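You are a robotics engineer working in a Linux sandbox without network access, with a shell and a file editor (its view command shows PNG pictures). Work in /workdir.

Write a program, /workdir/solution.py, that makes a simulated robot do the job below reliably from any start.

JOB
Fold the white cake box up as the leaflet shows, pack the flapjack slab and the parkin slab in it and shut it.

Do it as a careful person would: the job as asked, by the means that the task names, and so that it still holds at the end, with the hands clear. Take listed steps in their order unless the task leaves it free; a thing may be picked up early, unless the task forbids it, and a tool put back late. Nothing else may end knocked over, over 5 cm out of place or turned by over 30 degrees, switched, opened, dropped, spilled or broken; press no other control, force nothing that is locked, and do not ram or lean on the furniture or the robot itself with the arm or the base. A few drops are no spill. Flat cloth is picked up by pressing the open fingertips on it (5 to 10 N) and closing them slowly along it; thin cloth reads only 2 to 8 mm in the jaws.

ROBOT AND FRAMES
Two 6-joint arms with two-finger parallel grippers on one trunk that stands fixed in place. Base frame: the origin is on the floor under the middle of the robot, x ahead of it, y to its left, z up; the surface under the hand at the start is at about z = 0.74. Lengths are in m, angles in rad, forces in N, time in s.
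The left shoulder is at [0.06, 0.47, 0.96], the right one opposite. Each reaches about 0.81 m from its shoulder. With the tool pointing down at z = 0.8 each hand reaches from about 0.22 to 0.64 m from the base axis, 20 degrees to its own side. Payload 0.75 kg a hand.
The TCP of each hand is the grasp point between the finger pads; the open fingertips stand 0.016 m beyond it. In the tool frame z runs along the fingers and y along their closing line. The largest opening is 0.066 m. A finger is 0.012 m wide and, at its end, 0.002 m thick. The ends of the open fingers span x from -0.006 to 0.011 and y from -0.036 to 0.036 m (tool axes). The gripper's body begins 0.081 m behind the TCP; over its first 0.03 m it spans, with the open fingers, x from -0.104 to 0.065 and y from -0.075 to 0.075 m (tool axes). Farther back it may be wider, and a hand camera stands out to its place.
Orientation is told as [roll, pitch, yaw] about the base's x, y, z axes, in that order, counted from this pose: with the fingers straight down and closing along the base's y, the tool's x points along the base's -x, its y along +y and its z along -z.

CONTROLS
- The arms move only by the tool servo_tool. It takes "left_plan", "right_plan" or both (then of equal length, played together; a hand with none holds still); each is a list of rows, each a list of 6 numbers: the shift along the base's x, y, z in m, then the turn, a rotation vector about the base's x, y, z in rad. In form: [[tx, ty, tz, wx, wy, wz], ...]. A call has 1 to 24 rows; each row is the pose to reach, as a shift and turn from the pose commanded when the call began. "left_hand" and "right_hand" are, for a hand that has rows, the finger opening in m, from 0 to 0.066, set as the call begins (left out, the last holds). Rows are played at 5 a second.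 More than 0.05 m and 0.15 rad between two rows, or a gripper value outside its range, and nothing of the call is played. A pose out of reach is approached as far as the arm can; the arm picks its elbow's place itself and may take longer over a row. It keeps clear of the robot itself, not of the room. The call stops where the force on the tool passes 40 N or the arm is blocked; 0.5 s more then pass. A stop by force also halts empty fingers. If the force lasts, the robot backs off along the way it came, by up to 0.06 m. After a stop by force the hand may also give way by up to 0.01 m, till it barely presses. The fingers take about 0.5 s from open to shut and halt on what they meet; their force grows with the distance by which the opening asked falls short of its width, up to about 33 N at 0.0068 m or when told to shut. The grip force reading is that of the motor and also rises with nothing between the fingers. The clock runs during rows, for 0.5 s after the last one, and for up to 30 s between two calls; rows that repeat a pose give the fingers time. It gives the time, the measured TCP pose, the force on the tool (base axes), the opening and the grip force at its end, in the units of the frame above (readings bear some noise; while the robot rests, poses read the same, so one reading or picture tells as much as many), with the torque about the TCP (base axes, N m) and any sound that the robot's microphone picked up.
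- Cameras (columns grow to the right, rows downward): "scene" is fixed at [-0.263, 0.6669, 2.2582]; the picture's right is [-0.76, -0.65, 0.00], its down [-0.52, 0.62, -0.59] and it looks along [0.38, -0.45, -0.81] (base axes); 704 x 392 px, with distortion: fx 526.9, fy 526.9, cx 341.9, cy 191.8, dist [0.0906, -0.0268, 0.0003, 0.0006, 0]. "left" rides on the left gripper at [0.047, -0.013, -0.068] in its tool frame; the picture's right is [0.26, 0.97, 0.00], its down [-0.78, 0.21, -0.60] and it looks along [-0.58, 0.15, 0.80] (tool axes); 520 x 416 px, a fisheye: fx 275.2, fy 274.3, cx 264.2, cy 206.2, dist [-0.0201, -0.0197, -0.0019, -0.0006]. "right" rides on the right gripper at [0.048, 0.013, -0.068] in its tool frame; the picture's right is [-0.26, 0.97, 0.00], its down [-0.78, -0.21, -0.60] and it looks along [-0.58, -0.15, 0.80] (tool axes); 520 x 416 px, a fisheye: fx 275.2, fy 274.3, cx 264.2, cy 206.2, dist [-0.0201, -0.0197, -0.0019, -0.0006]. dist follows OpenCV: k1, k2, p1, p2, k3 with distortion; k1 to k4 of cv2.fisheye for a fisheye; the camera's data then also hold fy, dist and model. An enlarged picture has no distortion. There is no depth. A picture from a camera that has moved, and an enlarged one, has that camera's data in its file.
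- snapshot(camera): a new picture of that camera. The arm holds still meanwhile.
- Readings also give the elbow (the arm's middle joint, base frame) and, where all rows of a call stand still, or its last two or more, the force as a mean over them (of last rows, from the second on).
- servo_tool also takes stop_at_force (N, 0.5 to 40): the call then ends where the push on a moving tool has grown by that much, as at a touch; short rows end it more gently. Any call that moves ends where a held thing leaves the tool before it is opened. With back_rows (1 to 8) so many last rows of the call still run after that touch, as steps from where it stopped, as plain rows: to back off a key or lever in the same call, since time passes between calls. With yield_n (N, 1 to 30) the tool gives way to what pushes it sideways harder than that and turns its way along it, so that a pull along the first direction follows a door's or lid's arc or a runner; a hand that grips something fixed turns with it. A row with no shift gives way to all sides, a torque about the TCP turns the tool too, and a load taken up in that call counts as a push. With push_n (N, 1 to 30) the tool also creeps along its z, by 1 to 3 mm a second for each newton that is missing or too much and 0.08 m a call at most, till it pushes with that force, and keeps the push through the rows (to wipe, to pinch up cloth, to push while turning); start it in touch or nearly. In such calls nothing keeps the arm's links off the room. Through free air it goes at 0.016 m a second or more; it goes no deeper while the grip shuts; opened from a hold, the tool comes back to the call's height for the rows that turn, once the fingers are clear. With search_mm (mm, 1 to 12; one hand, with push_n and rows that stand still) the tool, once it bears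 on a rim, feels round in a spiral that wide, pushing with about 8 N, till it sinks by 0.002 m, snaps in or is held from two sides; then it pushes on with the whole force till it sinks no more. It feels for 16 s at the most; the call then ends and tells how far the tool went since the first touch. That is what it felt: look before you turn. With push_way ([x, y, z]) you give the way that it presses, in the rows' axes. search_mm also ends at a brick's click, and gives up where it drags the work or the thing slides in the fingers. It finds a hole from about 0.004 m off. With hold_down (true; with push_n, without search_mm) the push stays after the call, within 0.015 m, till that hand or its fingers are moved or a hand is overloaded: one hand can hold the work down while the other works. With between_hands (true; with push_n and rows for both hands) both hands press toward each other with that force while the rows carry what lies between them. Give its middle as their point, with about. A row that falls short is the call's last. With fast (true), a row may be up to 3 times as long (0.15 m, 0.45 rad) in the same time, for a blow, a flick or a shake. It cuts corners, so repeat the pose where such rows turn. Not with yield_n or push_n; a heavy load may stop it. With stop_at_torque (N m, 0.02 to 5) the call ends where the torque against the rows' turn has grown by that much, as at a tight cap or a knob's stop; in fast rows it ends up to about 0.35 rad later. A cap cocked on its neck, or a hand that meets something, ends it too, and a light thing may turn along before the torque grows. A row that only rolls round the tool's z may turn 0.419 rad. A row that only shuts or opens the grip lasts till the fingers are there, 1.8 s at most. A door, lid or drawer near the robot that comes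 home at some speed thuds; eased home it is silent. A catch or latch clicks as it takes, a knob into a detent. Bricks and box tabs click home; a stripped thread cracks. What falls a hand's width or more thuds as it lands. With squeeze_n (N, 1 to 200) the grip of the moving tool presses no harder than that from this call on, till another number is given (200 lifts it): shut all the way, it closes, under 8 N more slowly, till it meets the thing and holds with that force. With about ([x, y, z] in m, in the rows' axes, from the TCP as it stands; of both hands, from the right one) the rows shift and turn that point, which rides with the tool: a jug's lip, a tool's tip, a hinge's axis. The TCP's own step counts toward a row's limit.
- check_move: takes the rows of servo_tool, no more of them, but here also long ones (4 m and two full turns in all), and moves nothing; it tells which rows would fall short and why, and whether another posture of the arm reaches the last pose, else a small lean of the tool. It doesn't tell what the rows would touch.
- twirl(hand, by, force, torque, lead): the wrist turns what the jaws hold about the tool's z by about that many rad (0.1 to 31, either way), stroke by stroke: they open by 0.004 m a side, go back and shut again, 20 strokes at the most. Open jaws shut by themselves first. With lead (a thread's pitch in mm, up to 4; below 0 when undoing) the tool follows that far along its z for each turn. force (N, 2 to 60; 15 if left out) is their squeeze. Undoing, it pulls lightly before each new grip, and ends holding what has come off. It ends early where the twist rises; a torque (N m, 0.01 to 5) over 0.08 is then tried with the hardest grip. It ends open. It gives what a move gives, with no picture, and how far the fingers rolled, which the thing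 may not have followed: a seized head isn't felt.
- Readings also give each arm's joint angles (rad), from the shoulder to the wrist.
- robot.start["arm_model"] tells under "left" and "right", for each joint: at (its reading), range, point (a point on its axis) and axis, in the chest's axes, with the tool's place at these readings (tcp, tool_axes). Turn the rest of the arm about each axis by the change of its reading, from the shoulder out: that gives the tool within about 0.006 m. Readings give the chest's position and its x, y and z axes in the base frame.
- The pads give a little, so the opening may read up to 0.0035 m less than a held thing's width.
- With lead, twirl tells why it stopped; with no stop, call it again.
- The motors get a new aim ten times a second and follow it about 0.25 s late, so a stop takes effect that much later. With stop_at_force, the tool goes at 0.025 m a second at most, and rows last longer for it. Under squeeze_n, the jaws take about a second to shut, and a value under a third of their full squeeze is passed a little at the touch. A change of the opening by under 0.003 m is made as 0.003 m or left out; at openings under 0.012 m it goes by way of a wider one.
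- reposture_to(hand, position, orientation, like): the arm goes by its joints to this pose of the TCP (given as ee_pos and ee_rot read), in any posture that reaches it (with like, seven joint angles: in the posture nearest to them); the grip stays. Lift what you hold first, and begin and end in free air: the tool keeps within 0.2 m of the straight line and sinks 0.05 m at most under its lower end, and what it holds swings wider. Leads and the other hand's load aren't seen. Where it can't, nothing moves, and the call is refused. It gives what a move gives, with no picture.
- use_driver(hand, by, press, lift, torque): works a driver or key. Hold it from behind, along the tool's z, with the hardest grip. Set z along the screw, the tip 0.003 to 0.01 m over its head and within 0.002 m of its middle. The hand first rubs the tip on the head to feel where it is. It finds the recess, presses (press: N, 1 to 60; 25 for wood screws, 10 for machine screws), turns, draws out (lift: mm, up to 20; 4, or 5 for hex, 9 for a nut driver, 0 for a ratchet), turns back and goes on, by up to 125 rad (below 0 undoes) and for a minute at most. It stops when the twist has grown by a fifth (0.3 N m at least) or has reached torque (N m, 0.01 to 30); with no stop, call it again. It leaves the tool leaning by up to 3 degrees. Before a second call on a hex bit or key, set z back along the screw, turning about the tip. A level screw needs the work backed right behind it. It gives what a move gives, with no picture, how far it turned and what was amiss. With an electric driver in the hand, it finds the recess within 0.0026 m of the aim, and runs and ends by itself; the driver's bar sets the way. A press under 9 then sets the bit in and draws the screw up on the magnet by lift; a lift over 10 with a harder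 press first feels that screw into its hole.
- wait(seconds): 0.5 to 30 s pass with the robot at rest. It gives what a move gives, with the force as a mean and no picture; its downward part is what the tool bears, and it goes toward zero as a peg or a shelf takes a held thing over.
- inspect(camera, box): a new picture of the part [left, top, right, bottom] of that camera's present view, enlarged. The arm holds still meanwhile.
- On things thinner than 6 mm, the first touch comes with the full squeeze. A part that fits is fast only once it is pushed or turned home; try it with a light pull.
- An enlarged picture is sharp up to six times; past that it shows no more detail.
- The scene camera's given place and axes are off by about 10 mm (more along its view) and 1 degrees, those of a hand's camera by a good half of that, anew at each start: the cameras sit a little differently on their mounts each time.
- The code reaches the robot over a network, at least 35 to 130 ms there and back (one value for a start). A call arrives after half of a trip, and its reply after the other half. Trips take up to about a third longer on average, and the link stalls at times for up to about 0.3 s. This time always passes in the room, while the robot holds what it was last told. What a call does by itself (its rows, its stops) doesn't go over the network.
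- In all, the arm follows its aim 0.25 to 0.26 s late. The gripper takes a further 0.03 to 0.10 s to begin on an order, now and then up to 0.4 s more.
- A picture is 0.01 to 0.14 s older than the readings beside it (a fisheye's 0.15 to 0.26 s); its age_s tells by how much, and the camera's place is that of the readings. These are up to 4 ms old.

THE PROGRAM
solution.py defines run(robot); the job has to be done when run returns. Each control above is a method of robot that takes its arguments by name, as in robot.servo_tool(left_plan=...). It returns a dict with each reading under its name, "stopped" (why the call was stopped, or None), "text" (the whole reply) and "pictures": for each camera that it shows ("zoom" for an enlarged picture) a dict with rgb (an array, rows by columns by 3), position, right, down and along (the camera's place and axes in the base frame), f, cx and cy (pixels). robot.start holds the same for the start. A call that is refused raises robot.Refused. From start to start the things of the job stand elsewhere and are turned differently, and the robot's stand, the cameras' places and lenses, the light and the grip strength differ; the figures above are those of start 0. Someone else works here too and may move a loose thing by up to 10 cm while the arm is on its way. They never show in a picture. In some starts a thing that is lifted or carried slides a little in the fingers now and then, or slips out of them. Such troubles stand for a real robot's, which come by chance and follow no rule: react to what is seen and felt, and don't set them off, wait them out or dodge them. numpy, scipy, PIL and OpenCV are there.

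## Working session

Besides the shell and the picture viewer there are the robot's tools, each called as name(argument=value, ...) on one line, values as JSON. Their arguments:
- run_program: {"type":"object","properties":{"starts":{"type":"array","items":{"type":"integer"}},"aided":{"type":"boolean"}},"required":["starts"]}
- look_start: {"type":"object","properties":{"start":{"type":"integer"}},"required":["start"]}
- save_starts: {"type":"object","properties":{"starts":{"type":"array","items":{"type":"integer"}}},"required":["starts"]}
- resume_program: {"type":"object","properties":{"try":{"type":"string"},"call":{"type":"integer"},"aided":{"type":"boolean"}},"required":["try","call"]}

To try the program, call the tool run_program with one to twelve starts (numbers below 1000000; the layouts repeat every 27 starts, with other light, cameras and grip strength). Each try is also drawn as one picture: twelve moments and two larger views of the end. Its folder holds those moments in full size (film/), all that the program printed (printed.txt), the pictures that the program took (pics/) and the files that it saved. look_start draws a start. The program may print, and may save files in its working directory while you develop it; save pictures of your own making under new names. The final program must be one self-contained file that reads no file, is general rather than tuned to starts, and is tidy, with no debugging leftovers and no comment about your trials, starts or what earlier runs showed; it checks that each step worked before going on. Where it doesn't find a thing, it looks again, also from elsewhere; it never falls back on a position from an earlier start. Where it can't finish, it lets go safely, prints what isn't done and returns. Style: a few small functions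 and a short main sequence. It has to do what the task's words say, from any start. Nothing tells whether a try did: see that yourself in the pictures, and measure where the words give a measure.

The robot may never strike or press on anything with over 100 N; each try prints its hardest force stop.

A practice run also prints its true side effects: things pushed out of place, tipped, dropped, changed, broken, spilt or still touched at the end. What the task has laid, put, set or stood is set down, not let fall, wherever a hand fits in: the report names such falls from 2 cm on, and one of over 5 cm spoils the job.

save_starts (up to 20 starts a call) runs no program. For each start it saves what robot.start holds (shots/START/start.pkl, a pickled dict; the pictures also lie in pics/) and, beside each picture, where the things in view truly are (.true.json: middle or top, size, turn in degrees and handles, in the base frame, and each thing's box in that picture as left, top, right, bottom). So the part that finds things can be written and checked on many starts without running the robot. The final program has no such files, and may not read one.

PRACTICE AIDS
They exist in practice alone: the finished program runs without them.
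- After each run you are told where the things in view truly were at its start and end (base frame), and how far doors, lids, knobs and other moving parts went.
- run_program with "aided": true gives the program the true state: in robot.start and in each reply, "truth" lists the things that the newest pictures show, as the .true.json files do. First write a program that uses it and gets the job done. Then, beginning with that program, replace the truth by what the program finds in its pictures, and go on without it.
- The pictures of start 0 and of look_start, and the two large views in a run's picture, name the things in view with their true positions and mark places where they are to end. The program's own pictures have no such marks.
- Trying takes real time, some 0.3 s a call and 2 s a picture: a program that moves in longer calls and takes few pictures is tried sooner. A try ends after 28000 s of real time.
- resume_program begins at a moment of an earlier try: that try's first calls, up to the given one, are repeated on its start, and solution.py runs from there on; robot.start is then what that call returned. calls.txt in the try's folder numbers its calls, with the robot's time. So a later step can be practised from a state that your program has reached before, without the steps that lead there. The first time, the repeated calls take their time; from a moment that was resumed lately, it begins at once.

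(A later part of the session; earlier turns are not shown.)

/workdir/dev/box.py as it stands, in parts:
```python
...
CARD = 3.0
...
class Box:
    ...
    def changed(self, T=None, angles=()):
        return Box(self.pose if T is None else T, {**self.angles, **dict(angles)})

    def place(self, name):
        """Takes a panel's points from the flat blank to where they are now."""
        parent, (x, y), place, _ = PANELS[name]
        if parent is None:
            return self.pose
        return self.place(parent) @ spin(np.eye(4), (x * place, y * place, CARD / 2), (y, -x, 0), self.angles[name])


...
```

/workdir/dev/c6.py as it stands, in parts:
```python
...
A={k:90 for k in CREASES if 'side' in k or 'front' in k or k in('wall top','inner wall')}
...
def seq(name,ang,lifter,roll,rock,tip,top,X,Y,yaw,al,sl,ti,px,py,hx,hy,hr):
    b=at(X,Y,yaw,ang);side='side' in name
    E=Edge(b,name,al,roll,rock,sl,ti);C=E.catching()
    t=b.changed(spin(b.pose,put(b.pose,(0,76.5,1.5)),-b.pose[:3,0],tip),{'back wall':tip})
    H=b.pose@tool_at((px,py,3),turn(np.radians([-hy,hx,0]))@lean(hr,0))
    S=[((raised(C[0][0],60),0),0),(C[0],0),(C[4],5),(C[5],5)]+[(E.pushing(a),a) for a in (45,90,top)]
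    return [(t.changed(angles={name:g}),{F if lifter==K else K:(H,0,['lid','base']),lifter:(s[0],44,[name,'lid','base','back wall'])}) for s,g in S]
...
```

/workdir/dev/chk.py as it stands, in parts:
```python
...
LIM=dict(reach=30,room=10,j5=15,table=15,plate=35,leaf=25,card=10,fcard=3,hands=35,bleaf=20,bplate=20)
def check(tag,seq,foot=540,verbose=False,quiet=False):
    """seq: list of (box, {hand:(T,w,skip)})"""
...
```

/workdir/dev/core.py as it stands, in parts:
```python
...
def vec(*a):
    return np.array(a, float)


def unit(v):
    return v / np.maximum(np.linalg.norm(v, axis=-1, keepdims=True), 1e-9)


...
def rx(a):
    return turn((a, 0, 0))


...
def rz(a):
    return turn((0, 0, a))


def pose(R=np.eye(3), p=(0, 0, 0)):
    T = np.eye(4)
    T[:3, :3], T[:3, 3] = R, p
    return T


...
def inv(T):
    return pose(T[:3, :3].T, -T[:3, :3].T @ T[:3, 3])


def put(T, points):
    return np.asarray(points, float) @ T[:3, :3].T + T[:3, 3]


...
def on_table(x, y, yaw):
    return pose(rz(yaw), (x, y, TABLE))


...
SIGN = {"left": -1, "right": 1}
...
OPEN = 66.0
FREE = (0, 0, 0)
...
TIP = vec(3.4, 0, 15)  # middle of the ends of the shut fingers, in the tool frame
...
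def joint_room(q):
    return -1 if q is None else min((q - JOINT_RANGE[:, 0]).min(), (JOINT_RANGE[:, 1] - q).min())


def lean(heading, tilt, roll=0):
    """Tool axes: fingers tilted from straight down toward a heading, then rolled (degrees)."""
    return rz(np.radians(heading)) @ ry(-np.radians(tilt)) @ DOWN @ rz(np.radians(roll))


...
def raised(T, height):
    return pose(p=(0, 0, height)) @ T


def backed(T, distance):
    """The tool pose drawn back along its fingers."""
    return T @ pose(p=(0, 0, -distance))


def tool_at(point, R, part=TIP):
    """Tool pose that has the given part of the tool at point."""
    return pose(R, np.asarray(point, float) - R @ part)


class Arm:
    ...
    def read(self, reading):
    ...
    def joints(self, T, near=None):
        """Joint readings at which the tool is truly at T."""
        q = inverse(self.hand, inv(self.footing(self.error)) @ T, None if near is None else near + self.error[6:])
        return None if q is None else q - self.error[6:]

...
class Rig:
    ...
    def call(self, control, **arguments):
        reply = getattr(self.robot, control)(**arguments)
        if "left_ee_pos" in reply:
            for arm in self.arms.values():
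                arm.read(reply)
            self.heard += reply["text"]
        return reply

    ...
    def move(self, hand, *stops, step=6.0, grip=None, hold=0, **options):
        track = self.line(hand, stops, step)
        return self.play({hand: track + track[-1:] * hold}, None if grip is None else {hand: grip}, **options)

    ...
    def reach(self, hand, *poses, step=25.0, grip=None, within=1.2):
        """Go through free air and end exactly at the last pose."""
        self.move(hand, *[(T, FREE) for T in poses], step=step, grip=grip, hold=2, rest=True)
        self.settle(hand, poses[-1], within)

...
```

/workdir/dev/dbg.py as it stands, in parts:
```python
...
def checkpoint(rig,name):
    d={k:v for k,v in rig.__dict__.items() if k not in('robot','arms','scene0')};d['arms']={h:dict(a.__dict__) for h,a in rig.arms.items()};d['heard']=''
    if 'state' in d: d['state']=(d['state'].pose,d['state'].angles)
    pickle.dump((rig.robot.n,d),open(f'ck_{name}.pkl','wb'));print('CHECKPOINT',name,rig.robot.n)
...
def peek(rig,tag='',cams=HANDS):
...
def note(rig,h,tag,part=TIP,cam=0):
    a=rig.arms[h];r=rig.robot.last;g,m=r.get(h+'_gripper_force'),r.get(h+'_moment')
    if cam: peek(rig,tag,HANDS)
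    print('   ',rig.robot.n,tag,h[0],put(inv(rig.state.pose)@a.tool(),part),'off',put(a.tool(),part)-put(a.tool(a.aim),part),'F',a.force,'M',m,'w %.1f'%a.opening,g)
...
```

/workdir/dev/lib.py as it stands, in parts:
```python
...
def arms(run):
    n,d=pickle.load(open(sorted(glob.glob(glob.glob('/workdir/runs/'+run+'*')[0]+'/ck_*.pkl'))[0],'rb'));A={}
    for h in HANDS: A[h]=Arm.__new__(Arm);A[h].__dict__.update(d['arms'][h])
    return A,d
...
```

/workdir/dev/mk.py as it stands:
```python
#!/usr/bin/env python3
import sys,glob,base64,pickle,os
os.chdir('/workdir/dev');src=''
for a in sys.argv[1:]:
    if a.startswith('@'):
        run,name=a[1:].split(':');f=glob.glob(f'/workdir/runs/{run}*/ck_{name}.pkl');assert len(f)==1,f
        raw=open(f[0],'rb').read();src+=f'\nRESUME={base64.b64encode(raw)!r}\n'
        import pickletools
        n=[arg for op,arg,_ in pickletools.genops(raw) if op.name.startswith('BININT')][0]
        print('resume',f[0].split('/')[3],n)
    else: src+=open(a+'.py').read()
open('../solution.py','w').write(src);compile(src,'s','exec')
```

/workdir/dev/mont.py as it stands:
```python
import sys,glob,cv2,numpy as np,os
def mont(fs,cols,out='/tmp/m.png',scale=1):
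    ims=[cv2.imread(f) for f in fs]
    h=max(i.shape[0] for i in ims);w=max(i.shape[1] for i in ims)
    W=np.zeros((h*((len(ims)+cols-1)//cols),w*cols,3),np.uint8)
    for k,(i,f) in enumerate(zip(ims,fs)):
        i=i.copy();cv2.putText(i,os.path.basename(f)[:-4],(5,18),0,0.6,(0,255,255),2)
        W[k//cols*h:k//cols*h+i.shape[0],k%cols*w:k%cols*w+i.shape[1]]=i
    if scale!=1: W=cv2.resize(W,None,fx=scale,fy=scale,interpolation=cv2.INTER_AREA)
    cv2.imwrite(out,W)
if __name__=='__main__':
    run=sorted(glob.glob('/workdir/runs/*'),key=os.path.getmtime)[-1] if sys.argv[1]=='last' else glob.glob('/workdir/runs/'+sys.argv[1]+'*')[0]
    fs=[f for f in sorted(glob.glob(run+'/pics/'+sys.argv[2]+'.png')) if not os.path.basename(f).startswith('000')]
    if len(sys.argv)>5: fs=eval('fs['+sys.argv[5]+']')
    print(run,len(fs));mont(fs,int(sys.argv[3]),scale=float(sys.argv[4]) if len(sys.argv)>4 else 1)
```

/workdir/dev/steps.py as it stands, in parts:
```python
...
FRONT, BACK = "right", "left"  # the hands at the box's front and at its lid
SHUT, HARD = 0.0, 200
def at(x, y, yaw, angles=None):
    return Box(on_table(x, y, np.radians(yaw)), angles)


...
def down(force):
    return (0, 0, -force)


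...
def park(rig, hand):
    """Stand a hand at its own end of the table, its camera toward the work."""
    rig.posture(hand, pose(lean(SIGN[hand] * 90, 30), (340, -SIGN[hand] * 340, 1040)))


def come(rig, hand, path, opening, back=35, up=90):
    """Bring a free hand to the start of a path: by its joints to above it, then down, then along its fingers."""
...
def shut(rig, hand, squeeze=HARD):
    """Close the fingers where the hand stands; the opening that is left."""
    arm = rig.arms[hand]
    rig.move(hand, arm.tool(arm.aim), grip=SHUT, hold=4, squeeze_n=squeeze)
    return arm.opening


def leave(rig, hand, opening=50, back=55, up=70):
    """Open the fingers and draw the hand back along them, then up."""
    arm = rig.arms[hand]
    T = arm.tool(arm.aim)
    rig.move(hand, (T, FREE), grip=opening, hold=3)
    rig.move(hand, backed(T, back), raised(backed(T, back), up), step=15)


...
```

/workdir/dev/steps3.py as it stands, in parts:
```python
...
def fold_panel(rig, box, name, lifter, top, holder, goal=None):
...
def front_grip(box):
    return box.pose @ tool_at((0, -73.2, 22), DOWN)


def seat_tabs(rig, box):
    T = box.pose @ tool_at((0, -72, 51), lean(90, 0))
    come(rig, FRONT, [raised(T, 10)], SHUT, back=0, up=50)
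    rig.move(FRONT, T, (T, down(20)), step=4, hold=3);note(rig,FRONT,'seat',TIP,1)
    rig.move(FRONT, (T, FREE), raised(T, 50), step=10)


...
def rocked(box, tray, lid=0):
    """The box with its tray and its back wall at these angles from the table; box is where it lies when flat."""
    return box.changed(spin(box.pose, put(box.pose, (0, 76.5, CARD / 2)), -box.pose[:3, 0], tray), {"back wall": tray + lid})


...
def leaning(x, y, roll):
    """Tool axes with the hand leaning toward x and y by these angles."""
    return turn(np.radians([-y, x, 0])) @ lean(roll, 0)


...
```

View /tmp/m.png

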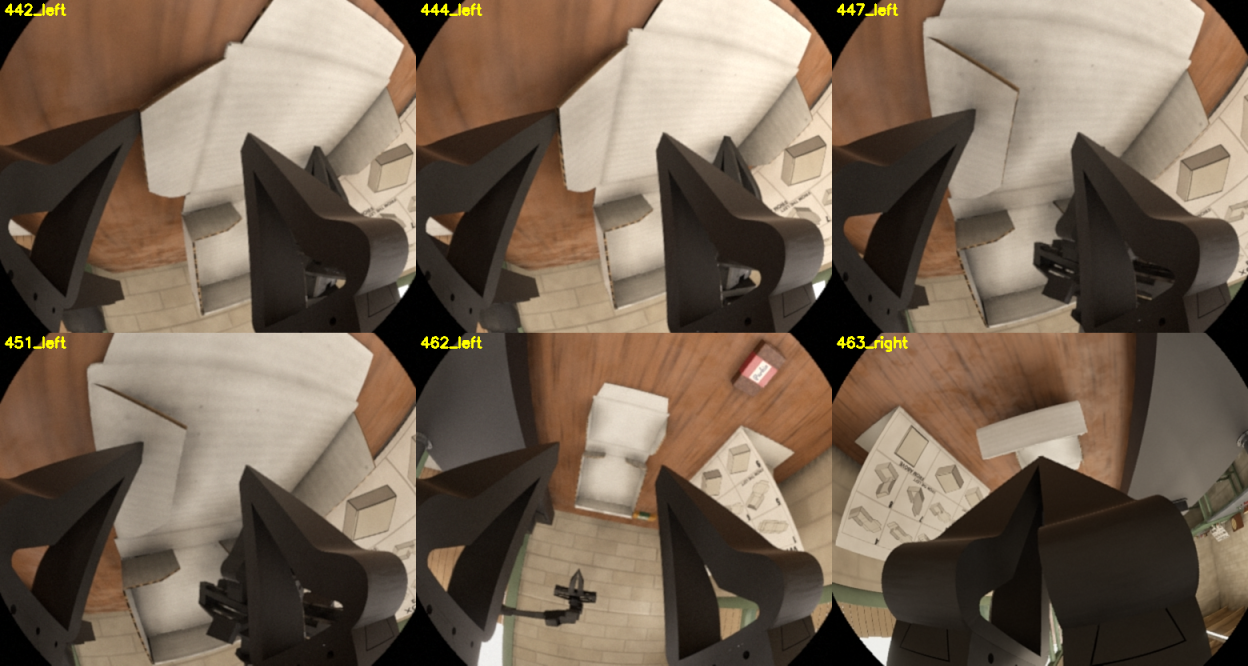

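```bash
cd /workdir/dev; cat > e24.py <<'E'
@guarded
def run(rig):
    box=rig.state
    fold_panel(rig,box,'flap',(-4,90,1,5,30),135,(16,142,leaning(-2,-20,139)));box=peek(rig,'flap');checkpoint(rig,'flap')
    flat=box.changed(box.place('back wall'))
    goal=at(370,-110,0,box.angles)
    path=[front_grip(box)]+[front_grip(rocked(flat,a)) for a in (25,12,0)]+[front_grip(goal)]
    come(rig,FRONT,path,40,back=45,up=20)
    shut(rig,FRONT);note(rig,FRONT,'grip',TIP,1)
    rig.move(FRONT,*path[1:],step=8,hold=2);note(rig,FRONT,'down',TIP,1)
    leave(rig,FRONT,40,45,30);box=peek(rig,'rocked')
    seat_tabs(rig,box);park(rig,FRONT);box=peek(rig,'seated',('left','right','scene'));checkpoint(rig,'tray')
E
./mk.py core see box track steps steps2 steps3 slab dbg @043:nw e24
```

```text
resume 043_start11 402
```

resume_program(try="043_start11", call=402, aided=true)

```text
start 11: the program ran to its end; ended at 774 s after 70 calls; force stops 0; side effects: none; picture: runs/044_start11/film.png
truly, at the start (base frame, m): white cake box middle [0.336, 0.004, 0.741], turned 1.0 degrees; flapjack slab middle [0.413, -0.319, 0.75], turned -60.0 degrees; white cake box inside top [0.336, 0.006, 0.743], turned 1.0 degrees; parkin slab middle [0.545, 0.309, 0.75], turned 88.0 degrees; white cake box back wall middle [0.333, 0.105, 0.741], turned to -0.0 degrees (shut 90.0, open 0.0); white cake box lid middle [0.331, 0.2, 0.741], turned to 0.0 degrees (shut 90.0, open 0.0); white cake box left back ear middle [0.228, 0.102, 0.741], turned to 0.0 degrees (shut 90.0, open 0.0); white cake box right back ear middle [0.439, 0.107, 0.741], turned to 0.0 degrees (shut 90.0, open 0.0); white cake box left lid wing middle [0.236, 0.201, 0.741], turned to 0.0 degrees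 (shut 90.0, open 0.0); white cake box right lid wing middle [0.427, 0.206, 0.741], turned to 0.0 degrees (shut 90.0, open 0.0); white cake box lid flap middle [0.329, 0.291, 0.741], turned to 0.0 degrees (shut 90.0, open 0.0); white cake box left side middle [0.23, 0.002, 0.741], turned to -0.0 degrees (shut 90.0, open 0.0); white cake box right side middle [0.441, 0.007, 0.741], turned to -0.0 degrees (shut 90.0, open 0.0); white cake box left front ear middle [0.232, -0.101, 0.741], turned to -0.0 degrees (shut 90.0, open 0.0); white cake box front wall middle [0.338, -0.097, 0.741], turned to -0.0 degrees (shut 90.0, open 0.0); white cake box wall top middle [0.338, -0.124, 0.741], turned to -0.0 degrees (shut 90.0, open 0.0)
truly, at the end (base frame, m): white cake box middle [0.371, -0.113, 0.741], turned -1.0 degrees; flapjack slab middle [0.569, -0.451, 0.75], turned 0.0 degrees; white cake box inside top [0.371, -0.112, 0.743], turned -1.0 degrees; parkin slab middle [0.545, 0.309, 0.75], turned 88.0 degrees; white cake box lid flap middle [0.373, 0.111, 0.872], turned to 74.6 degrees (shut 90.0, open 0.0); white cake box wall top middle [0.37, -0.187, 0.79], turned to 89.1 degrees (shut 90.0, open 0.0); white cake box front wall middle [0.37, -0.19, 0.766], turned to 89.4 degrees (shut 90.0, open 0.0); white cake box inner wall middle [0.37, -0.183, 0.766], turned to 90.1 degrees (shut 90.0, open 0.0); white cake box left side middle [0.289, -0.113, 0.766], turned to 89.2 degrees (shut 90.0, open 0.0); white cake box left lid wing middle [0.296, 0.053, 0.828], turned to 89.5 degrees (shut 90.0, open 0.0); white cake box lid middle [0.373, 0.06, 0.812], turned to -0.3 degrees (shut 90.0, open 0.0); white cake box right side middle [0.453, -0.114, 0.766], turned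 to 89.2 degrees (shut 90.0, open 0.0); white cake box left back ear middle [0.317, -0.037, 0.766], turned to 84.5 degrees (shut 90.0, open 0.0); white cake box right back ear middle [0.427, -0.038, 0.766], turned to 85.0 degrees (shut 90.0, open 0.0); white cake box back wall middle [0.372, -0.017, 0.756], turned to 36.1 degrees (shut 90.0, open 0.0)
truly, parts that move: white cake box back wall turns from 90 (shut) to 0 (open) degrees: -0 at the start, -0 to 37.5 on the way, 36.1 at the end; white cake box lid turns from 90 (shut) to 0 (open) degrees: 0 at the start, -0.3 to 0.4 on the way, -0.3 at the end; white cake box left back ear turns from 90 (shut) to 0 (open) degrees: 0 at the start, 0 to 84.5 on the way, 84.5 at the end; white cake box right back ear turns from 90 (shut) to 0 (open) degrees: 0 at the start, 0 to 85.1 on the way, 85 at the end; white cake box left lid wing turns from 90 (shut) to 0 (open) degrees: 0 at the start, 0 to 159.2 on the way, 89.5 at the end; white cake box right lid wing turns from 90 (shut) to 0 (open) degrees: 0 at the start, 0 to 88.1 on the way, 87.9 at the end; white cake box lid flap turns from 90 (shut) to 0 (open) degrees: 0 at the start, 0 to 135.7 on the way, 74.6 at the end; white cake box left side turns from 90 (shut) to 0 (open) degrees: -0 at the start, -0 to 89.2 on the way, 89.2 at the end
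409 pressed | R=89 Rf=90? Rb=85 front=90 top=81 inner=98 back=37 Rw=88 L=89 Lf=90? Lb=84 Lw=90 | [ 377.3 -128.9   46. ] [-36.6  -0.2   0.7]
    414 0 0.5 tip [ -3.6 312.9   0.2] off [ 0.5 -1.7  0.2] F [-3.7  2.1  5.3]
    416 1 0.5 tip [ -1.9 306.    0.1] off [ 2.2 -0.6  0.1] F [-3.6  6.1  4.9]
    418 2 0.5 tip [ -1.9 304.4   0.9] off [ 2.1 -2.2  0.9] F [-4.7 16.6  6.2]
    420 3 7.3 tip [ -1.4 304.1   5. ] off [ 2.6 -2.5  0. ] F [-8.7 17.6  1.7]
    422 4 8.0 tip [ -1.5 303.9   5.7] off [ 2.5 -2.7  0.7] F [-8.6 19.5  2.7]
    424 5 19.2 tip [ -1.7 302.7  12.9] off [11.5 -4.1  3.7] F [ 8.9  9.2 -2.2]
    426 6 49.0 tip [-11.  288.4  22.4] off [  2.3 -15.1   4.1] F [ 6.7 -1.1 -5. ]
    428 7 52.8 tip [-12.6 287.9  27. ] off [ 0.6 -9.5  0.6] F [ 0.   0.8 -7.2]
    430 top 135.7 tip [ -5.6 230.2  31.2] off [ 3.3 -0.5 -1.9] F [-4.1  5.1  4. ]
    434 held 130.4 tip [ -9.5 231.1  33.9] off [-0.6  0.3  0.7] F [-2.5  5.1  1.2]
443 flap | R=89 Rf=90? Rb=85 front=90 top=81 inner=98 back=36 Rw=88 flap=75 L=89 Lf=90? Lb=84 Lw=90 | [ 377.8 -128.6   45.9] [-36.5  -0.3   0.6]
CHECKPOINT flap 443
451 grip | R=89 Rf=90? Rb=85 front=90 top=81 inner=99 back=37 Rw=88 flap=75 L=89 Lf=90? Lb=84 Lw=90 | [ 377.7 -130.    46.5] [-36.9  -0.2   0.6]
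    451 grip r [  0.4 -71.6  21.6] off [-0.2 -0.3  0.2] F [ 0.4  0.7 -0.2] M [0.03, 0.01, 0.07] w 8.3 33.6
454 down | R=89 Rf=90? Rb=85 front=90 top=81 inner=99 back=36 Rw=88 flap=75 L=89 Lf=90? Lb=84 Lw=90 | [ 371.3 -113.     0. ] [ 0.   0.  -0.5]
    454 down r [  0.3 -72.5  21.9] off [ 1.  -2.3 -0.1] F [-3.6 -4.   1.2] M [0.08, -0.11, 0.13] w 8.3 33.2
458 rocked | R=89 Rf=90? Rb=85 front=90 top=81 inner=98 back=36 Rw=88 flap=75 L=89 Lf=90 Lb=84 Lw=90 | [ 371.4 -113.1    0. ] [ 0.   0.  -0.4]
467 seat | R=89 Rf=90? Rb=85 front=90 top=89 inner=90 back=36 Rw=88 flap=75 L=89 Lf=90 Lb=84 Lw=90 | [ 371.3 -113.2    0. ] [ 0.   0.  -0.4]
    467 seat r [ -0.2 -70.6  50.4] off [-0.2  1.3 -0.6] F [-0.9 -0.2 19.8] M [0.01, 0.06, 0.06] w 0.0 23.7
472 seated | R=89 Rf=90? Rb=85 front=89 top=89 inner=90 back=36 Rw=88 flap=75 L=89 Lf=90? Lb=84 Lw=90 | [ 371.  -113.4    0. ] [ 0.   0.  -0.6]
CHECKPOINT tray 472
```

```bash
cd /workdir/dev; cat > c9.py <<'E'
exec(open('/workdir/dev/c6.py').read().split("def seq(")[0])
A.update({'far wing':88,'near wing':88,'flap':75,'back wall':36})
LIM.update(card=15,fcard=1.5)
for X,Y in ((345,-10),(330,-30)):
  b=at(X,Y,0,A)
  for h,x in ((K,-32),(F,31)):
    for head in (90,-90):
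      for tilt in (0,12,22):
        R=rx(np.radians(SIGN[h]*tilt))@lean(head,0)
        T=b.pose@tool_at((x,3,12),R)
        check(f'{X},{Y} {h} head{head} tilt{tilt}',[(b,{h:(raised(T,d),55,['base'])}) for d in (55,0)],505)
E
python3 c9.py
```

```text
345,-10 left head90 tilt0 
345,-10 left head90 tilt12 Lcard=24@1near wing Lfcard=1@1near side
345,-10 left head90 tilt22 Lcard=10@1lid Lfcard=0@1near side
345,-10 left head-90 tilt0 Lreach=44@0
345,-10 left head-90 tilt12 Lfcard=2@1near side
345,-10 left head-90 tilt22 Lcard=20@1near wing Lfcard=0@1near side
345,-10 right head90 tilt0 Rreach=23@0 Rroom=13@1j2
345,-10 right head90 tilt12 
345,-10 right head90 tilt22 Rcard=21@1wall top Rfcard=1@1far side
345,-10 right head-90 tilt0 Rreach=29@0 Rroom=15@1j2
345,-10 right head-90 tilt12 Rfcard=1@1far side
345,-10 right head-90 tilt22 Rfcard=0@1far side
330,-30 left head90 tilt0 Lreach=39@0 Lplate=53@1
330,-30 left head90 tilt12 Lplate=52@1 Lcard=24@1near wing Lfcard=1@1near side
330,-30 left head90 tilt22 Lplate=51@1 Lcard=10@1lid Lfcard=0@1near side
330,-30 left head-90 tilt0 Lreach=32@0 Lroom=15@1j2 Lplate=53@1
330,-30 left head-90 tilt12 Lplate=52@1 Lfcard=2@1near side
330,-30 left head-90 tilt22 Lplate=51@1 Lcard=20@1near wing Lfcard=0@1near side
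330,-30 right head90 tilt0 
330,-30 right head90 tilt12 
330,-30 right head90 tilt22 Rcard=21@1wall top Rfcard=1@1far side
330,-30 right head-90 tilt0 
330,-30 right head-90 tilt12 Rfcard=1@1far side
330,-30 right head-90 tilt22 Rfcard=0@1far side
```

```bash
cd /workdir/dev; cat > e25.py <<'E'
def slide(rig, box, goal):
    come(rig, FRONT, [front_grip(box), front_grip(goal)], 40, back=40, up=30)
    shut(rig, FRONT)
    rig.move(FRONT, front_grip(goal), step=12,hold=2)
    leave(rig, FRONT, 40, 45, 30)
def pack(rig,hand,slab,box,x):
    arm=rig.arms[hand];best=None
    for flip in (90,-90):
        spot=box.pose@pose(rz(np.radians(flip)),(x,3,CARD))
        for head in (90,-90):
            T=box.pose@tool_at((x,3,CARD+9),rx(np.radians(SIGN[hand]*6))@lean(head,0));G=slab@inv(spot)@T
            q,p=arm.joints(T),arm.joints(G)
            if q is None or p is None: continue
            s=min(joint_room(q),joint_room(p),.3)-.1*np.abs(q-p).sum()
            if best is None or s>best[0]: best=(s,G,T)
    _,G,T=best
    come(rig,hand,[G,raised(T,130)],OPEN,back=35,up=40)
    shut(rig,hand,4);note(rig,hand,'slab')
    rig.move(hand,raised(G,30),step=10)
    side=box.pose@pose(p=(0,-SIGN[hand]*0,0))@inv(box.pose)@T
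    h=165 if hand==BACK else 75
    rig.move(hand,raised(G,h),raised(T,h),step=20,hold=2);note(rig,hand,'carried',TIP,1)
    rig.reach(hand,raised(T,50));rig.reach(hand,raised(T,10),step=8);rig.move(hand,T,step=3,hold=2);note(rig,hand,'set',TIP,1)
    leave(rig,hand,55,50,30);park(rig,hand)
@guarded
def run(rig):
    box=rig.state
    slide(rig,box,at(335,-20,0,box.angles));park(rig,FRONT);box=peek(rig,'slid')
    pack(rig,BACK,on_table(545,309,np.radians(88)),box,-32)
    pack(rig,FRONT,on_table(569,-451,0),box,30.5)
    box=peek(rig,'packed',('left','right','scene'));checkpoint(rig,'packed')
E
./mk.py core see box track steps steps2 steps3 slab dbg @044:tray e25
```

```text
resume 044_start11 472
```

resume_program(try="044_start11", call=472, aided=true)

```text
start 11: the program ran to its end; ended at 869 s after 58 calls; force stops 0; side effects: none; picture: runs/045_start11/film.png
truly, at the start (base frame, m): white cake box middle [0.336, 0.004, 0.741], turned 1.0 degrees; flapjack slab middle [0.413, -0.319, 0.75], turned -60.0 degrees; white cake box inside top [0.336, 0.006, 0.743], turned 1.0 degrees; parkin slab middle [0.545, 0.309, 0.75], turned 88.0 degrees; white cake box back wall middle [0.333, 0.105, 0.741], turned to -0.0 degrees (shut 90.0, open 0.0); white cake box lid middle [0.331, 0.2, 0.741], turned to 0.0 degrees (shut 90.0, open 0.0); white cake box left back ear middle [0.228, 0.102, 0.741], turned to 0.0 degrees (shut 90.0, open 0.0); white cake box right back ear middle [0.439, 0.107, 0.741], turned to 0.0 degrees (shut 90.0, open 0.0); white cake box left lid wing middle [0.236, 0.201, 0.741], turned to 0.0 degrees (shut 90.0, open 0.0); white cake box right lid wing middle [0.427, 0.206, 0.741], turned to 0.0 degrees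 (shut 90.0, open 0.0); white cake box lid flap middle [0.329, 0.291, 0.741], turned to 0.0 degrees (shut 90.0, open 0.0); white cake box left side middle [0.23, 0.002, 0.741], turned to -0.0 degrees (shut 90.0, open 0.0); white cake box right side middle [0.441, 0.007, 0.741], turned to -0.0 degrees (shut 90.0, open 0.0); white cake box left front ear middle [0.232, -0.101, 0.741], turned to -0.0 degrees (shut 90.0, open 0.0); white cake box front wall middle [0.338, -0.097, 0.741], turned to -0.0 degrees (shut 90.0, open 0.0); white cake box wall top middle [0.338, -0.124, 0.741], turned to -0.0 degrees (shut 90.0, open 0.0)
truly, at the end (base frame, m): white cake box middle [0.334, -0.02, 0.741], turned 0.0 degrees; flapjack slab middle [0.364, -0.017, 0.753], turned 90.0 degrees; white cake box inside top [0.334, -0.018, 0.743], turned 0.0 degrees; parkin slab middle [0.473, 0.252, 0.75], turned 91.0 degrees; white cake box lid flap middle [0.334, 0.205, 0.871], turned to 74.6 degrees (shut 90.0, open 0.0); white cake box lid middle [0.334, 0.154, 0.811], turned to -0.4 degrees (shut 90.0, open 0.0); white cake box right lid wing middle [0.412, 0.146, 0.828], turned to 87.9 degrees (shut 90.0, open 0.0); white cake box left lid wing middle [0.257, 0.145, 0.828], turned to 89.5 degrees (shut 90.0, open 0.0); white cake box wall top middle [0.334, -0.094, 0.79], turned to 88.3 degrees (shut 90.0, open 0.0); white cake box front wall middle [0.334, -0.097, 0.766], turned to 89.4 degrees (shut 90.0, open 0.0); white cake box inner wall middle [0.334, -0.09, 0.766], turned to 90.8 degrees (shut 90.0, open 0.0); white cake box back wall middle [0.334, 0.076, 0.756], turned to 35.9 degrees (shut 90.0, open 0.0); white cake box right back ear middle [0.389, 0.056, 0.766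], turned to 85.0 degrees (shut 90.0, open 0.0); white cake box left back ear middle [0.279, 0.056, 0.766], turned to 84.5 degrees (shut 90.0, open 0.0); white cake box right side middle [0.416, -0.02, 0.766], turned to 89.2 degrees (shut 90.0, open 0.0); white cake box left side middle [0.252, -0.02, 0.766], turned to 89.2 degrees (shut 90.0, open 0.0)
truly, parts that move: white cake box back wall turns from 90 (shut) to 0 (open) degrees: -0 at the start, -0 to 36.9 on the way, 35.9 at the end; white cake box lid turns from 90 (shut) to 0 (open) degrees: 0 at the start, -0.4 to 0.4 on the way, -0.4 at the end; white cake box left back ear turns from 90 (shut) to 0 (open) degrees: 0 at the start, 0 to 84.5 on the way, 84.5 at the end; white cake box right back ear turns from 90 (shut) to 0 (open) degrees: 0 at the start, 0 to 85.1 on the way, 85 at the end; white cake box left lid wing turns from 90 (shut) to 0 (open) degrees: 0 at the start, 0 to 89.5 on the way, 89.5 at the end; white cake box right lid wing turns from 90 (shut) to 0 (open) degrees: 0 at the start, 0 to 88 on the way, 87.9 at the end; white cake box lid flap turns from 90 (shut) to 0 (open) degrees: 0 at the start, 0 to 135.7 on the way, 74.6 at the end; white cake box left side turns from 90 (shut) to 0 (open) degrees: -0 at the start, -0 to 89.2 on the way, 89.2 at the end
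483 slid | R=89 Rf=90? Rb=85 front=89 top=88 inner=91 back=36 Rw=88 flap=75 L=89 Lf=90? Lb=84 Lw=90 | [334.  -20.1   0. ] [0. 0. 0.]
    489 slab l [211.  328.4   9.8] off [ 0.7 -0.4  0.3] F [ 4.4 -0.3 -0.8] M [-0.03, 0.09, -0.05] w 0.1 0.1
494 carried | R=89 Rf=90? Rb=85 front=89 top=88 inner=91 back=36 Rw=88 flap=75 L=89 Lf=90? Lb=84 Lw=90? | [334.  -20.1   0. ] [0. 0. 0.]
    494 carried l [-34.2   1.8 178.5] off [-2.2 -1.1  1.5] F [-4.1  7.1 -0.7] M [-0.09, -0.03, -0.03] w 0.1 0.0
502 set | R=89 Rf=90? Rb=85 front=89 top=88 inner=91 back=36 Rw=88 flap=75 L=89 Lf=90? Lb=84 Lw=90? | [334.  -20.1   0. ] [0. 0. 0.]
    502 set l [-31.1   3.4  13.2] off [0.9 0.5 1.2] F [ 0.2 -0.2  2.4] M [0.04, 0.05, -0.03] w 0.1 0.1
    509 slab r [ 234.7 -430.7    9.8] off [0.3 0.2 0.2] F [-3.4  0.3 -0.1] M [0.0, -0.03, -0.06] w 49.0 2.6
514 carried | R=89 Rf=90? Rb=85 front=89 top=88 inner=91 back=36 Rw=88 flap=75 L=89 Lf=90? Lb=84 Lw=90 | [334.  -20.1   0. ] [0. 0. 0.]
    514 carried r [30.9  3.4 85.8] off [ 0.4  0.4 -1.2] F [-5.5 -5.3  0. ] M [0.04, -0.05, -0.04] w 49.0 2.6
524 set | R=89 Rf=90? Rb=85 front=89 top=88 inner=91 back=36 Rw=88 flap=75 L=89 Lf=90? Lb=84 Lw=90 | [334.  -20.1   0. ] [0. 0. 0.]
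    524 set r [30.2  1.9 12.8] off [-0.3 -1.1  0.8] F [1.3 0.4 3.7] M [-0.11, 0.04, 0.03] w 49.0 3.2
530 packed | R=89 Rf=90? Rb=85 front=89 top=88 inner=91 back=36 Rw=88 flap=75 L=89 Lf=90? Lb=84 Lw=90 | [334.  -20.1   0. ] [0. 0. 0.]
CHECKPOINT packed 530
```

```bash
cd /workdir/dev; python3 - <<'E'
s=open('e25.py').read().split('@guarded')[0]
open('pack.py','w').write(s)
E
cat > lid.py <<'E'
def lid_stop(box, wall, lid, force, y=248, tilt=45, gap=0):
    frame = box.changed(angles={"back wall": wall, "lid": lid}).place("lid")
    R = box.pose[:3, :3] @ lean(-90, tilt, 90)
    side = np.sign(R[:, 1] @ -box.pose[:3, 1])
    if wall + lid < 69:
        point = put(frame, (0, 269, -gap)) + 20 * unit(R @ vec(0, -0.42 * side, 1))
    else:
        point = put(frame, (0, y, -gap))
    corner = min((vec(3.4, s * 1.8, 15) for s in (-1, 1)), key=lambda c: -(R @ c) @ frame[:3, 2])
    return tool_at(point, R, corner), frame[:3, 2] * force
def shoehorn(box, y=-70, z=51):
    R = box.pose[:3, :3] @ lean(90, 42, 90)
    return tool_at(put(box.pose, (0, y, z)), R, min((vec(3.4, s * 1.8, 15) for s in (-1, 1)), key=lambda c: (R @ c)[2]))
E
cat > c10.py <<'E'
exec(open('/workdir/dev/c6.py').read().split("def seq(")[0])
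exec(open('lid.py').read())
A.update({'far wing':88,'near wing':88,'flap':75,'back wall':36})
LIM.update(card=15,fcard=1.5)
b=at(335,-20,0,A)
S=[(36,0,248,45),(55,0,248,45),(70,0,248,45),(90,0,248,45),(90,30,240,42),(90,60,230,38),(90,75,225,35),(90,90,225,30)]
check('close',[(b.changed(angles={'back wall':w,'lid':l}),{K:(lid_stop(b,w,l,0,y,t)[0],0,['lid']),F:(shoehorn(b),0,['wall top','flap','inner wall'])}) for w,l,y,t in S],505,True)
E
python3 c10.py
cat > e26.py <<'E'
@guarded
def run(rig):
    box=rig.state
    pack(rig,BACK,on_table(473,252,np.radians(91)),box,-32)
    box=peek(rig,'packed',('left','right','scene'));checkpoint(rig,'packed')
    T=shoehorn(box);come(rig,FRONT,[raised(T,8)],SHUT,back=0,up=50)
    rig.move(FRONT,T,(T,down(7)),step=4);note(rig,FRONT,'horn')
    L=lambda *a,**k:lid_stop(box,*a,**k)
    come(rig,BACK,[L(36,0,0,gap=10),L(90,90,0,225,30)],SHUT,back=10,up=40)
    rig.move(BACK,L(36,0,1),L(52,0,2),L(68,0,2),L(80,0,2),L(90,0,2),step=10,hold=2);note(rig,BACK,'up',TIP,1)
    rig.move(BACK,L(90,15,2,244,44),L(90,30,2,240,42),L(90,45,3,235,40),step=8,hold=2);note(rig,BACK,'45',TIP,1);checkpoint(rig,'l45')
    for lid,f in ((60,3),(68,4),(74,6),(80,7),(85,8)):
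        rig.move(BACK,L(90,lid,f,228,35),step=4,hold=2);note(rig,BACK,str(lid),TIP,1);note(rig,FRONT,'horn')
    rig.move(FRONT,(T,FREE),backed(T,30),step=6);note(rig,BACK,'out',TIP,1)
    rig.move(BACK,L(90,90,12,228,33),step=4,hold=4);note(rig,BACK,'home',TIP,1)
    rig.move(BACK,L(90,90,0,228,33),raised(L(90,90,0,228,33)[0],60),step=8);park(rig,BACK);park(rig,FRONT)
    rig.call('wait',seconds=20);peek(rig,'shut',('left','right','scene'))
E
./mk.py core see box track steps steps2 steps3 slab dbg pack lid @045:packed e26
```

```text
close Lfcard=1@0flap Rfcard=2@7lid hands=35@7
    left [  22.   14.  133. -104.  -42.  -41.] [  56.   41.   83. -150.  -34.   34.]
    right [ 40.  28. 117.  82.  31. -32.] [ 40.  28. 117.  82.  31. -32.]
resume 045_start11 530
```

resume_program(try="045_start11", call=530, aided=true)

```text
start 11: the program ran to its end; ended at 986 s after 74 calls; force stops 0; side effects: none; picture: runs/046_start11/film.png
truly, at the start (base frame, m): white cake box middle [0.336, 0.004, 0.741], turned 1.0 degrees; flapjack slab middle [0.413, -0.319, 0.75], turned -60.0 degrees; white cake box inside top [0.336, 0.006, 0.743], turned 1.0 degrees; parkin slab middle [0.545, 0.309, 0.75], turned 88.0 degrees; white cake box back wall middle [0.333, 0.105, 0.741], turned to -0.0 degrees (shut 90.0, open 0.0); white cake box lid middle [0.331, 0.2, 0.741], turned to 0.0 degrees (shut 90.0, open 0.0); white cake box left back ear middle [0.228, 0.102, 0.741], turned to 0.0 degrees (shut 90.0, open 0.0); white cake box right back ear middle [0.439, 0.107, 0.741], turned to 0.0 degrees (shut 90.0, open 0.0); white cake box left lid wing middle [0.236, 0.201, 0.741], turned to 0.0 degrees (shut 90.0, open 0.0); white cake box right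 lid wing middle [0.427, 0.206, 0.741], turned to 0.0 degrees (shut 90.0, open 0.0); white cake box lid flap middle [0.329, 0.291, 0.741], turned to 0.0 degrees (shut 90.0, open 0.0); white cake box left side middle [0.23, 0.002, 0.741], turned to -0.0 degrees (shut 90.0, open 0.0); white cake box right side middle [0.441, 0.007, 0.741], turned to -0.0 degrees (shut 90.0, open 0.0); white cake box left front ear middle [0.232, -0.101, 0.741], turned to -0.0 degrees (shut 90.0, open 0.0); white cake box front wall middle [0.338, -0.097, 0.741], turned to -0.0 degrees (shut 90.0, open 0.0); white cake box wall top middle [0.338, -0.124, 0.741], turned to -0.0 degrees (shut 90.0, open 0.0)
truly, at the end (base frame, m): white cake box middle [0.342, -0.14, 0.741], turned 0.0 degrees; flapjack slab middle [0.372, -0.133, 0.753], turned 89.0 degrees; white cake box inside top [0.342, -0.138, 0.743], turned 0.0 degrees; parkin slab middle [0.309, -0.132, 0.753], turned 90.0 degrees; white cake box wall top middle [0.342, -0.214, 0.79], turned to 88.3 degrees (shut 90.0, open 0.0); white cake box front wall middle [0.342, -0.217, 0.766], turned to 89.4 degrees (shut 90.0, open 0.0); white cake box inner wall middle [0.342, -0.21, 0.766], turned to 90.8 degrees (shut 90.0, open 0.0); white cake box lid flap middle [0.342, 0.019, 0.928], turned to 30.8 degrees (shut 90.0, open 0.0); white cake box left side middle [0.26, -0.14, 0.766], turned to 89.0 degrees (shut 90.0, open 0.0); white cake box right side middle [0.424, -0.14, 0.766], turned to 89.1 degrees (shut 90.0, open 0.0); white cake box left lid wing middle [0.265, -0.02, 0.852], turned to 89.5 degrees (shut 90.0, open 0.0); white cake box right lid wing middle [0.42, -0.019, 0.852], turned to 87.9 degrees (shut 90.0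, open 0.0); white cake box lid middle [0.342, -0.004, 0.842], turned to 23.4 degrees (shut 90.0, open 0.0); white cake box left back ear middle [0.287, -0.065, 0.766], turned to 85.6 degrees (shut 90.0, open 0.0); white cake box right back ear middle [0.397, -0.065, 0.766], turned to 85.9 degrees (shut 90.0, open 0.0); white cake box back wall middle [0.342, -0.046, 0.759], turned to 45.2 degrees (shut 90.0, open 0.0)
truly, parts that move: white cake box back wall turns from 90 (shut) to 0 (open) degrees: -0 at the start, -0 to 90.6 on the way, 45.2 at the end; white cake box lid turns from 90 (shut) to 0 (open) degrees: 0 at the start, -2.1 to 36.9 on the way, 23.4 at the end; white cake box left back ear turns from 90 (shut) to 0 (open) degrees: 0 at the start, 0 to 90.2 on the way, 85.6 at the end; white cake box right back ear turns from 90 (shut) to 0 (open) degrees: 0 at the start, 0 to 90.4 on the way, 85.9 at the end; white cake box left lid wing turns from 90 (shut) to 0 (open) degrees: 0 at the start, 0 to 89.5 on the way, 89.5 at the end; white cake box right lid wing turns from 90 (shut) to 0 (open) degrees: 0 at the start, 0 to 87.9 on the way, 87.9 at the end; white cake box lid flap turns from 90 (shut) to 0 (open) degrees: 0 at the start, 0 to 106.2 on the way, 30.8 at the end; white cake box left side turns from 90 (shut) to 0 (open) degrees: -0 at the start, -0 to 89.2 on the way, 89 at the end
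b=88 Lw=90 | [335.6 -90.3   0. ] [0.  0.  0.2]
    576 45 l [ -0.6  71.  127.4] off [ 0.8 -0.1 -0.2] F [-3.6  5.1  0.4] M [0.01, -0.06, 0.01] w 0.0 12.7
CHECKPOINT l45 576
579 60 | R=89 Rf=90? Rb=89 front=89 top=88 inner=91 back=78 lid=36 Rw=88 flap=72 L=89 Lf=90? Lb=89 Lw=90 | [337.  -92.4   0. ] [ 0.   0.  -0.1]
    579 60 l [ -0.6  59.4 107.7] off [2.4 0.8 4.1] F [-4.6  7.5  6.4] M [0.04, 0.09, -0.03] w 0.0 13.1
    579 horn r [-5.8 -1.6 44. ] off [-2.8 -5.2 -8.2] F [-0.4 -2.4  0.9] M None w 0.0 None
582 68 | R=89 Rf=90? Rb=89 front=89 top=88 inner=91 back=84 lid=37 Rw=88 flap=40 L=89 Lf=90? Lb=89 Lw=90 | [337.  -92.7   0. ] [ 0.  0. -0.]
    582 68 l [ 1.2 54.  94.8] off [4.2 1.6 3.9] F [-2.5  5.9  6.3] M [0.04, 0.07, -0.04] w 0.0 13.0
    582 horn r [-5.2 -2.1 43.5] off [-2.2 -6.  -8.7] F [-0.3 -2.   1.1] M None w 0.0 None
585 74 | R=89 Rf=90? Rb=90 front=89 top=88 inner=91 back=90 lid=34 Rw=88 flap=11 L=89 Lf=90? Lb=90 Lw=90 | [337.  -93.2   0. ] [ 0.  0. -0.]
    585 74 l [ 2.1 50.  87.4] off [5.1 0.7 6.8] F [-3.8 10.2 11.7] M [-0.03, 0.04, 0.02] w 0.0 13.2
    585 horn r [-5.3 -1.8 43.1] off [-2.3 -6.3 -9.1] F [-0.1 -2.5  1.3] M None w 0.0 None
588 80 | R=89 Rf=90? Rb=90 front=89 top=88 inner=91 back=91 lid=35 Rw=88 flap=7 L=89 Lf=90? Lb=90 Lw=90 | [340.1 -97.2   0. ] [0.  0.  0.1]
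    588 80 l [ 2.  49.8 87.1] off [ 8.1 -0.8 17. ] F [-6.6 17.1 20.9] M [-0.02, 0.19, -0.08] w 0.0 13.3
    588 horn r [-4.6 -1.5 42.1] off [  1.5  -9.9 -10.1] F [ 0.4 -7.1  0.6] M None w 0.0 None
591 85 | R=89 Rf=90? Rb=90 front=89 top=88 inner=91 back=91 lid=35 Rw=88 flap=6 L=89 Lf=90? Lb=90 Lw=90 | [342.1 -99.3   0. ] [0.  0.  0.1]
    591 85 l [ 1.9 49.5 87. ] off [ 9.8 -1.9 25.8] F [-10.5  21.7  28.8] M [0.04, 0.18, -0.05] w 0.0 13.3
    591 horn r [-4.9 -2.  41.4] off [  3.1 -12.5 -10.8] F [ 0.9 -9.8  1.5] M None w 0.0 None
594 out | R=89 Rf=90? Rb=88 front=89 top=88 inner=91 back=72 lid=28 Rw=88 flap=29 L=89 Lf=90? Lb=88 Lw=90 | [ 341.8 -138.1    0. ] [ 0.   0.  -0.2]
    594 out l [-6.1 92.2 53.4] off [ 1.9  2.  -7.9] F [0.8 1.1 1.8] M [-0.03, -0.01, 0.07] w 0.0 13.5
597 home | R=89 Rf=90? Rb=88 front=89 top=88 inner=91 back=68 lid=28 Rw=88 flap=29 L=89 Lf=90? Lb=88 Lw=90 | [ 341.8 -138.     0. ] [ 0.   0.  -0.3]
    597 home l [-12.8 100.8  33.4] off [ -4.5  11.3 -18.8] F [-3.4  5.3  1.8] M [-0.07, -0.05, 0.0] w 0.0 13.2
604 shut | R=89 Rf=90? Rb=86 front=89 top=88 inner=91 back=45 lid=23 Rw=88 flap=31 L=89 Lf=90? Lb=86 Lw=90 | [ 342.  -140.2    0. ] [0. 0. 0.]
```

```bash
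cd /workdir/dev; cut -c1-190 ../runs/046*/printed.txt | head -24; python3 mont.py 046 '*' 4 0.6 -28:-12
```

```text
    537 slab l [139.7 271.8   9. ] off [ 1.2 -0.4  0.3] F [-0.7  0.5  0.8] M [-0.02, -0.08, 0.04] w 49.0 3.3
542 carried | R=89 Rf=90? Rb=85 front=89 top=88 inner=91 back=36 Rw=88 flap=75 L=89 Lf=90? Lb=84 Lw=90 | [334.  -20.1   0. ] [0. 0. 0.]
    542 carried l [-31.7   2.  174.9] off [ 0.3 -1.  -2.1] F [-4.2  7.1 -2.9] M [-0.07, 0.0, -0.1] w 49.0 3.4
552 set | R=89 Rf=90? Rb=85 front=89 top=88 inner=91 back=36 Rw=88 flap=75 L=89 Lf=90? Lb=84 Lw=90 | [334.  -20.1   0. ] [0. 0. 0.]
    552 set l [-32.5   4.7  11.7] off [-0.5  1.7 -0.3] F [-0.6  0.5  1.6] M [0.11, 0.04, -0.01] w 49.0 2.9
558 packed | R=89 Rf=90? Rb=85 front=89 top=88 inner=91 back=36 Rw=88 flap=75 L=89 Lf=90? Lb=84 Lw=90 | [334.  -20.1   0. ] [0. 0. 0.]
CHECKPOINT packed 558
    563 horn r [ -0.  -69.   51.4] off [-0.  -0.4 -0.8] F [0.9 0.8 4.3] M [0.04, 0.02, -0.01] w 0.0 0.1
573 up | R=89 Rf=90? Rb=88 front=89 top=88 inner=91 back=64 lid=5 Rw=88 flap=75 L=89 Lf=90? Lb=88 Lw=90 | [335.5 -90.3   0. ] [0.  0.  0.2]
    573 up l [  2.6 147.7 178. ] off [ 3.6 -1.8  6.3] F [-1.9  3.2  2.4] M [0.03, -0.07, 0.04] w 0.0 13.3
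576 45 | R=89 Rf=90? Rb=88 front=89 top=88 inner=91 back=70 lid=36 Rw=88 flap=75 L=89 Lf=90? Lb=88 Lw=90 | [335.6 -90.3   0. ] [0.  0.  0.2]
    576 45 l [ -0.6  71.  127.4] off [ 0.8 -0.1 -0.2] F [-3.6  5.1  0.4] M [0.01, -0.06, 0.01] w 0.0 12.7
CHECKPOINT l45 576
579 60 | R=89 Rf=90? Rb=89 front=89 top=88 inner=91 back=78 lid=36 Rw=88 flap=72 L=89 Lf=90? Lb=89 Lw=90 | [337.  -92.4   0. ] [ 0.   0.  -0.1]
    579 60 l [ -0.6  59.4 107.7] off [2.4 0.8 4.1] F [-4.6  7.5  6.4] M [0.04, 0.09, -0.03] w 0.0 13.1
    579 horn r [-5.8 -1.6 44. ] off [-2.8 -5.2 -8.2] F [-0.4 -2.4  0.9] M None w 0.0 None
582 68 | R=89 Rf=90? Rb=89 front=89 top=88 inner=91 back=84 lid=37 Rw=88 flap=40 L=89 Lf=90? Lb=89 Lw=90 | [337.  -92.7   0. ] [ 0.  0. -0.]
    582 68 l [ 1.2 54.  94.8] off [4.2 1.6 3.9] F [-2.5  5.9  6.3] M [0.04, 0.07, -0.04] w 0.0 13.0
    582 horn r [-5.2 -2.1 43.5] off [-2.2 -6.  -8.7] F [-0.3 -2.   1.1] M None w 0.0 None
585 74 | R=89 Rf=90? Rb=90 front=89 top=88 inner=91 back=90 lid=34 Rw=88 flap=11 L=89 Lf=90? Lb=90 Lw=90 | [337.  -93.2   0. ] [ 0.  0. -0.]
    585 74 l [ 2.1 50.  87.4] off [5.1 0.7 6.8] F [-3.8 10.2 11.7] M [-0.03, 0.04, 0.02] w 0.0 13.2
    585 horn r [-5.3 -1.8 43.1] off [-2.3 -6.3 -9.1] F [-0.1 -2.5  1.3] M None w 0.0 None
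588 80 | R=89 Rf=90? Rb=90 front=89 top=88 inner=91 back=91 lid=35 Rw=88 flap=7 L=89 Lf=90? Lb=90 Lw=90 | [340.1 -97.2   0. ] [0.  0.  0.1]
    588 80 l [ 2.  49.8 87.1] off [ 8.1 -0.8 17. ] F [-6.6 17.1 20.9] M [-0.02, 0.19, -0.08] w 0.0 13.3
/workdir/runs/046_start11 16
```

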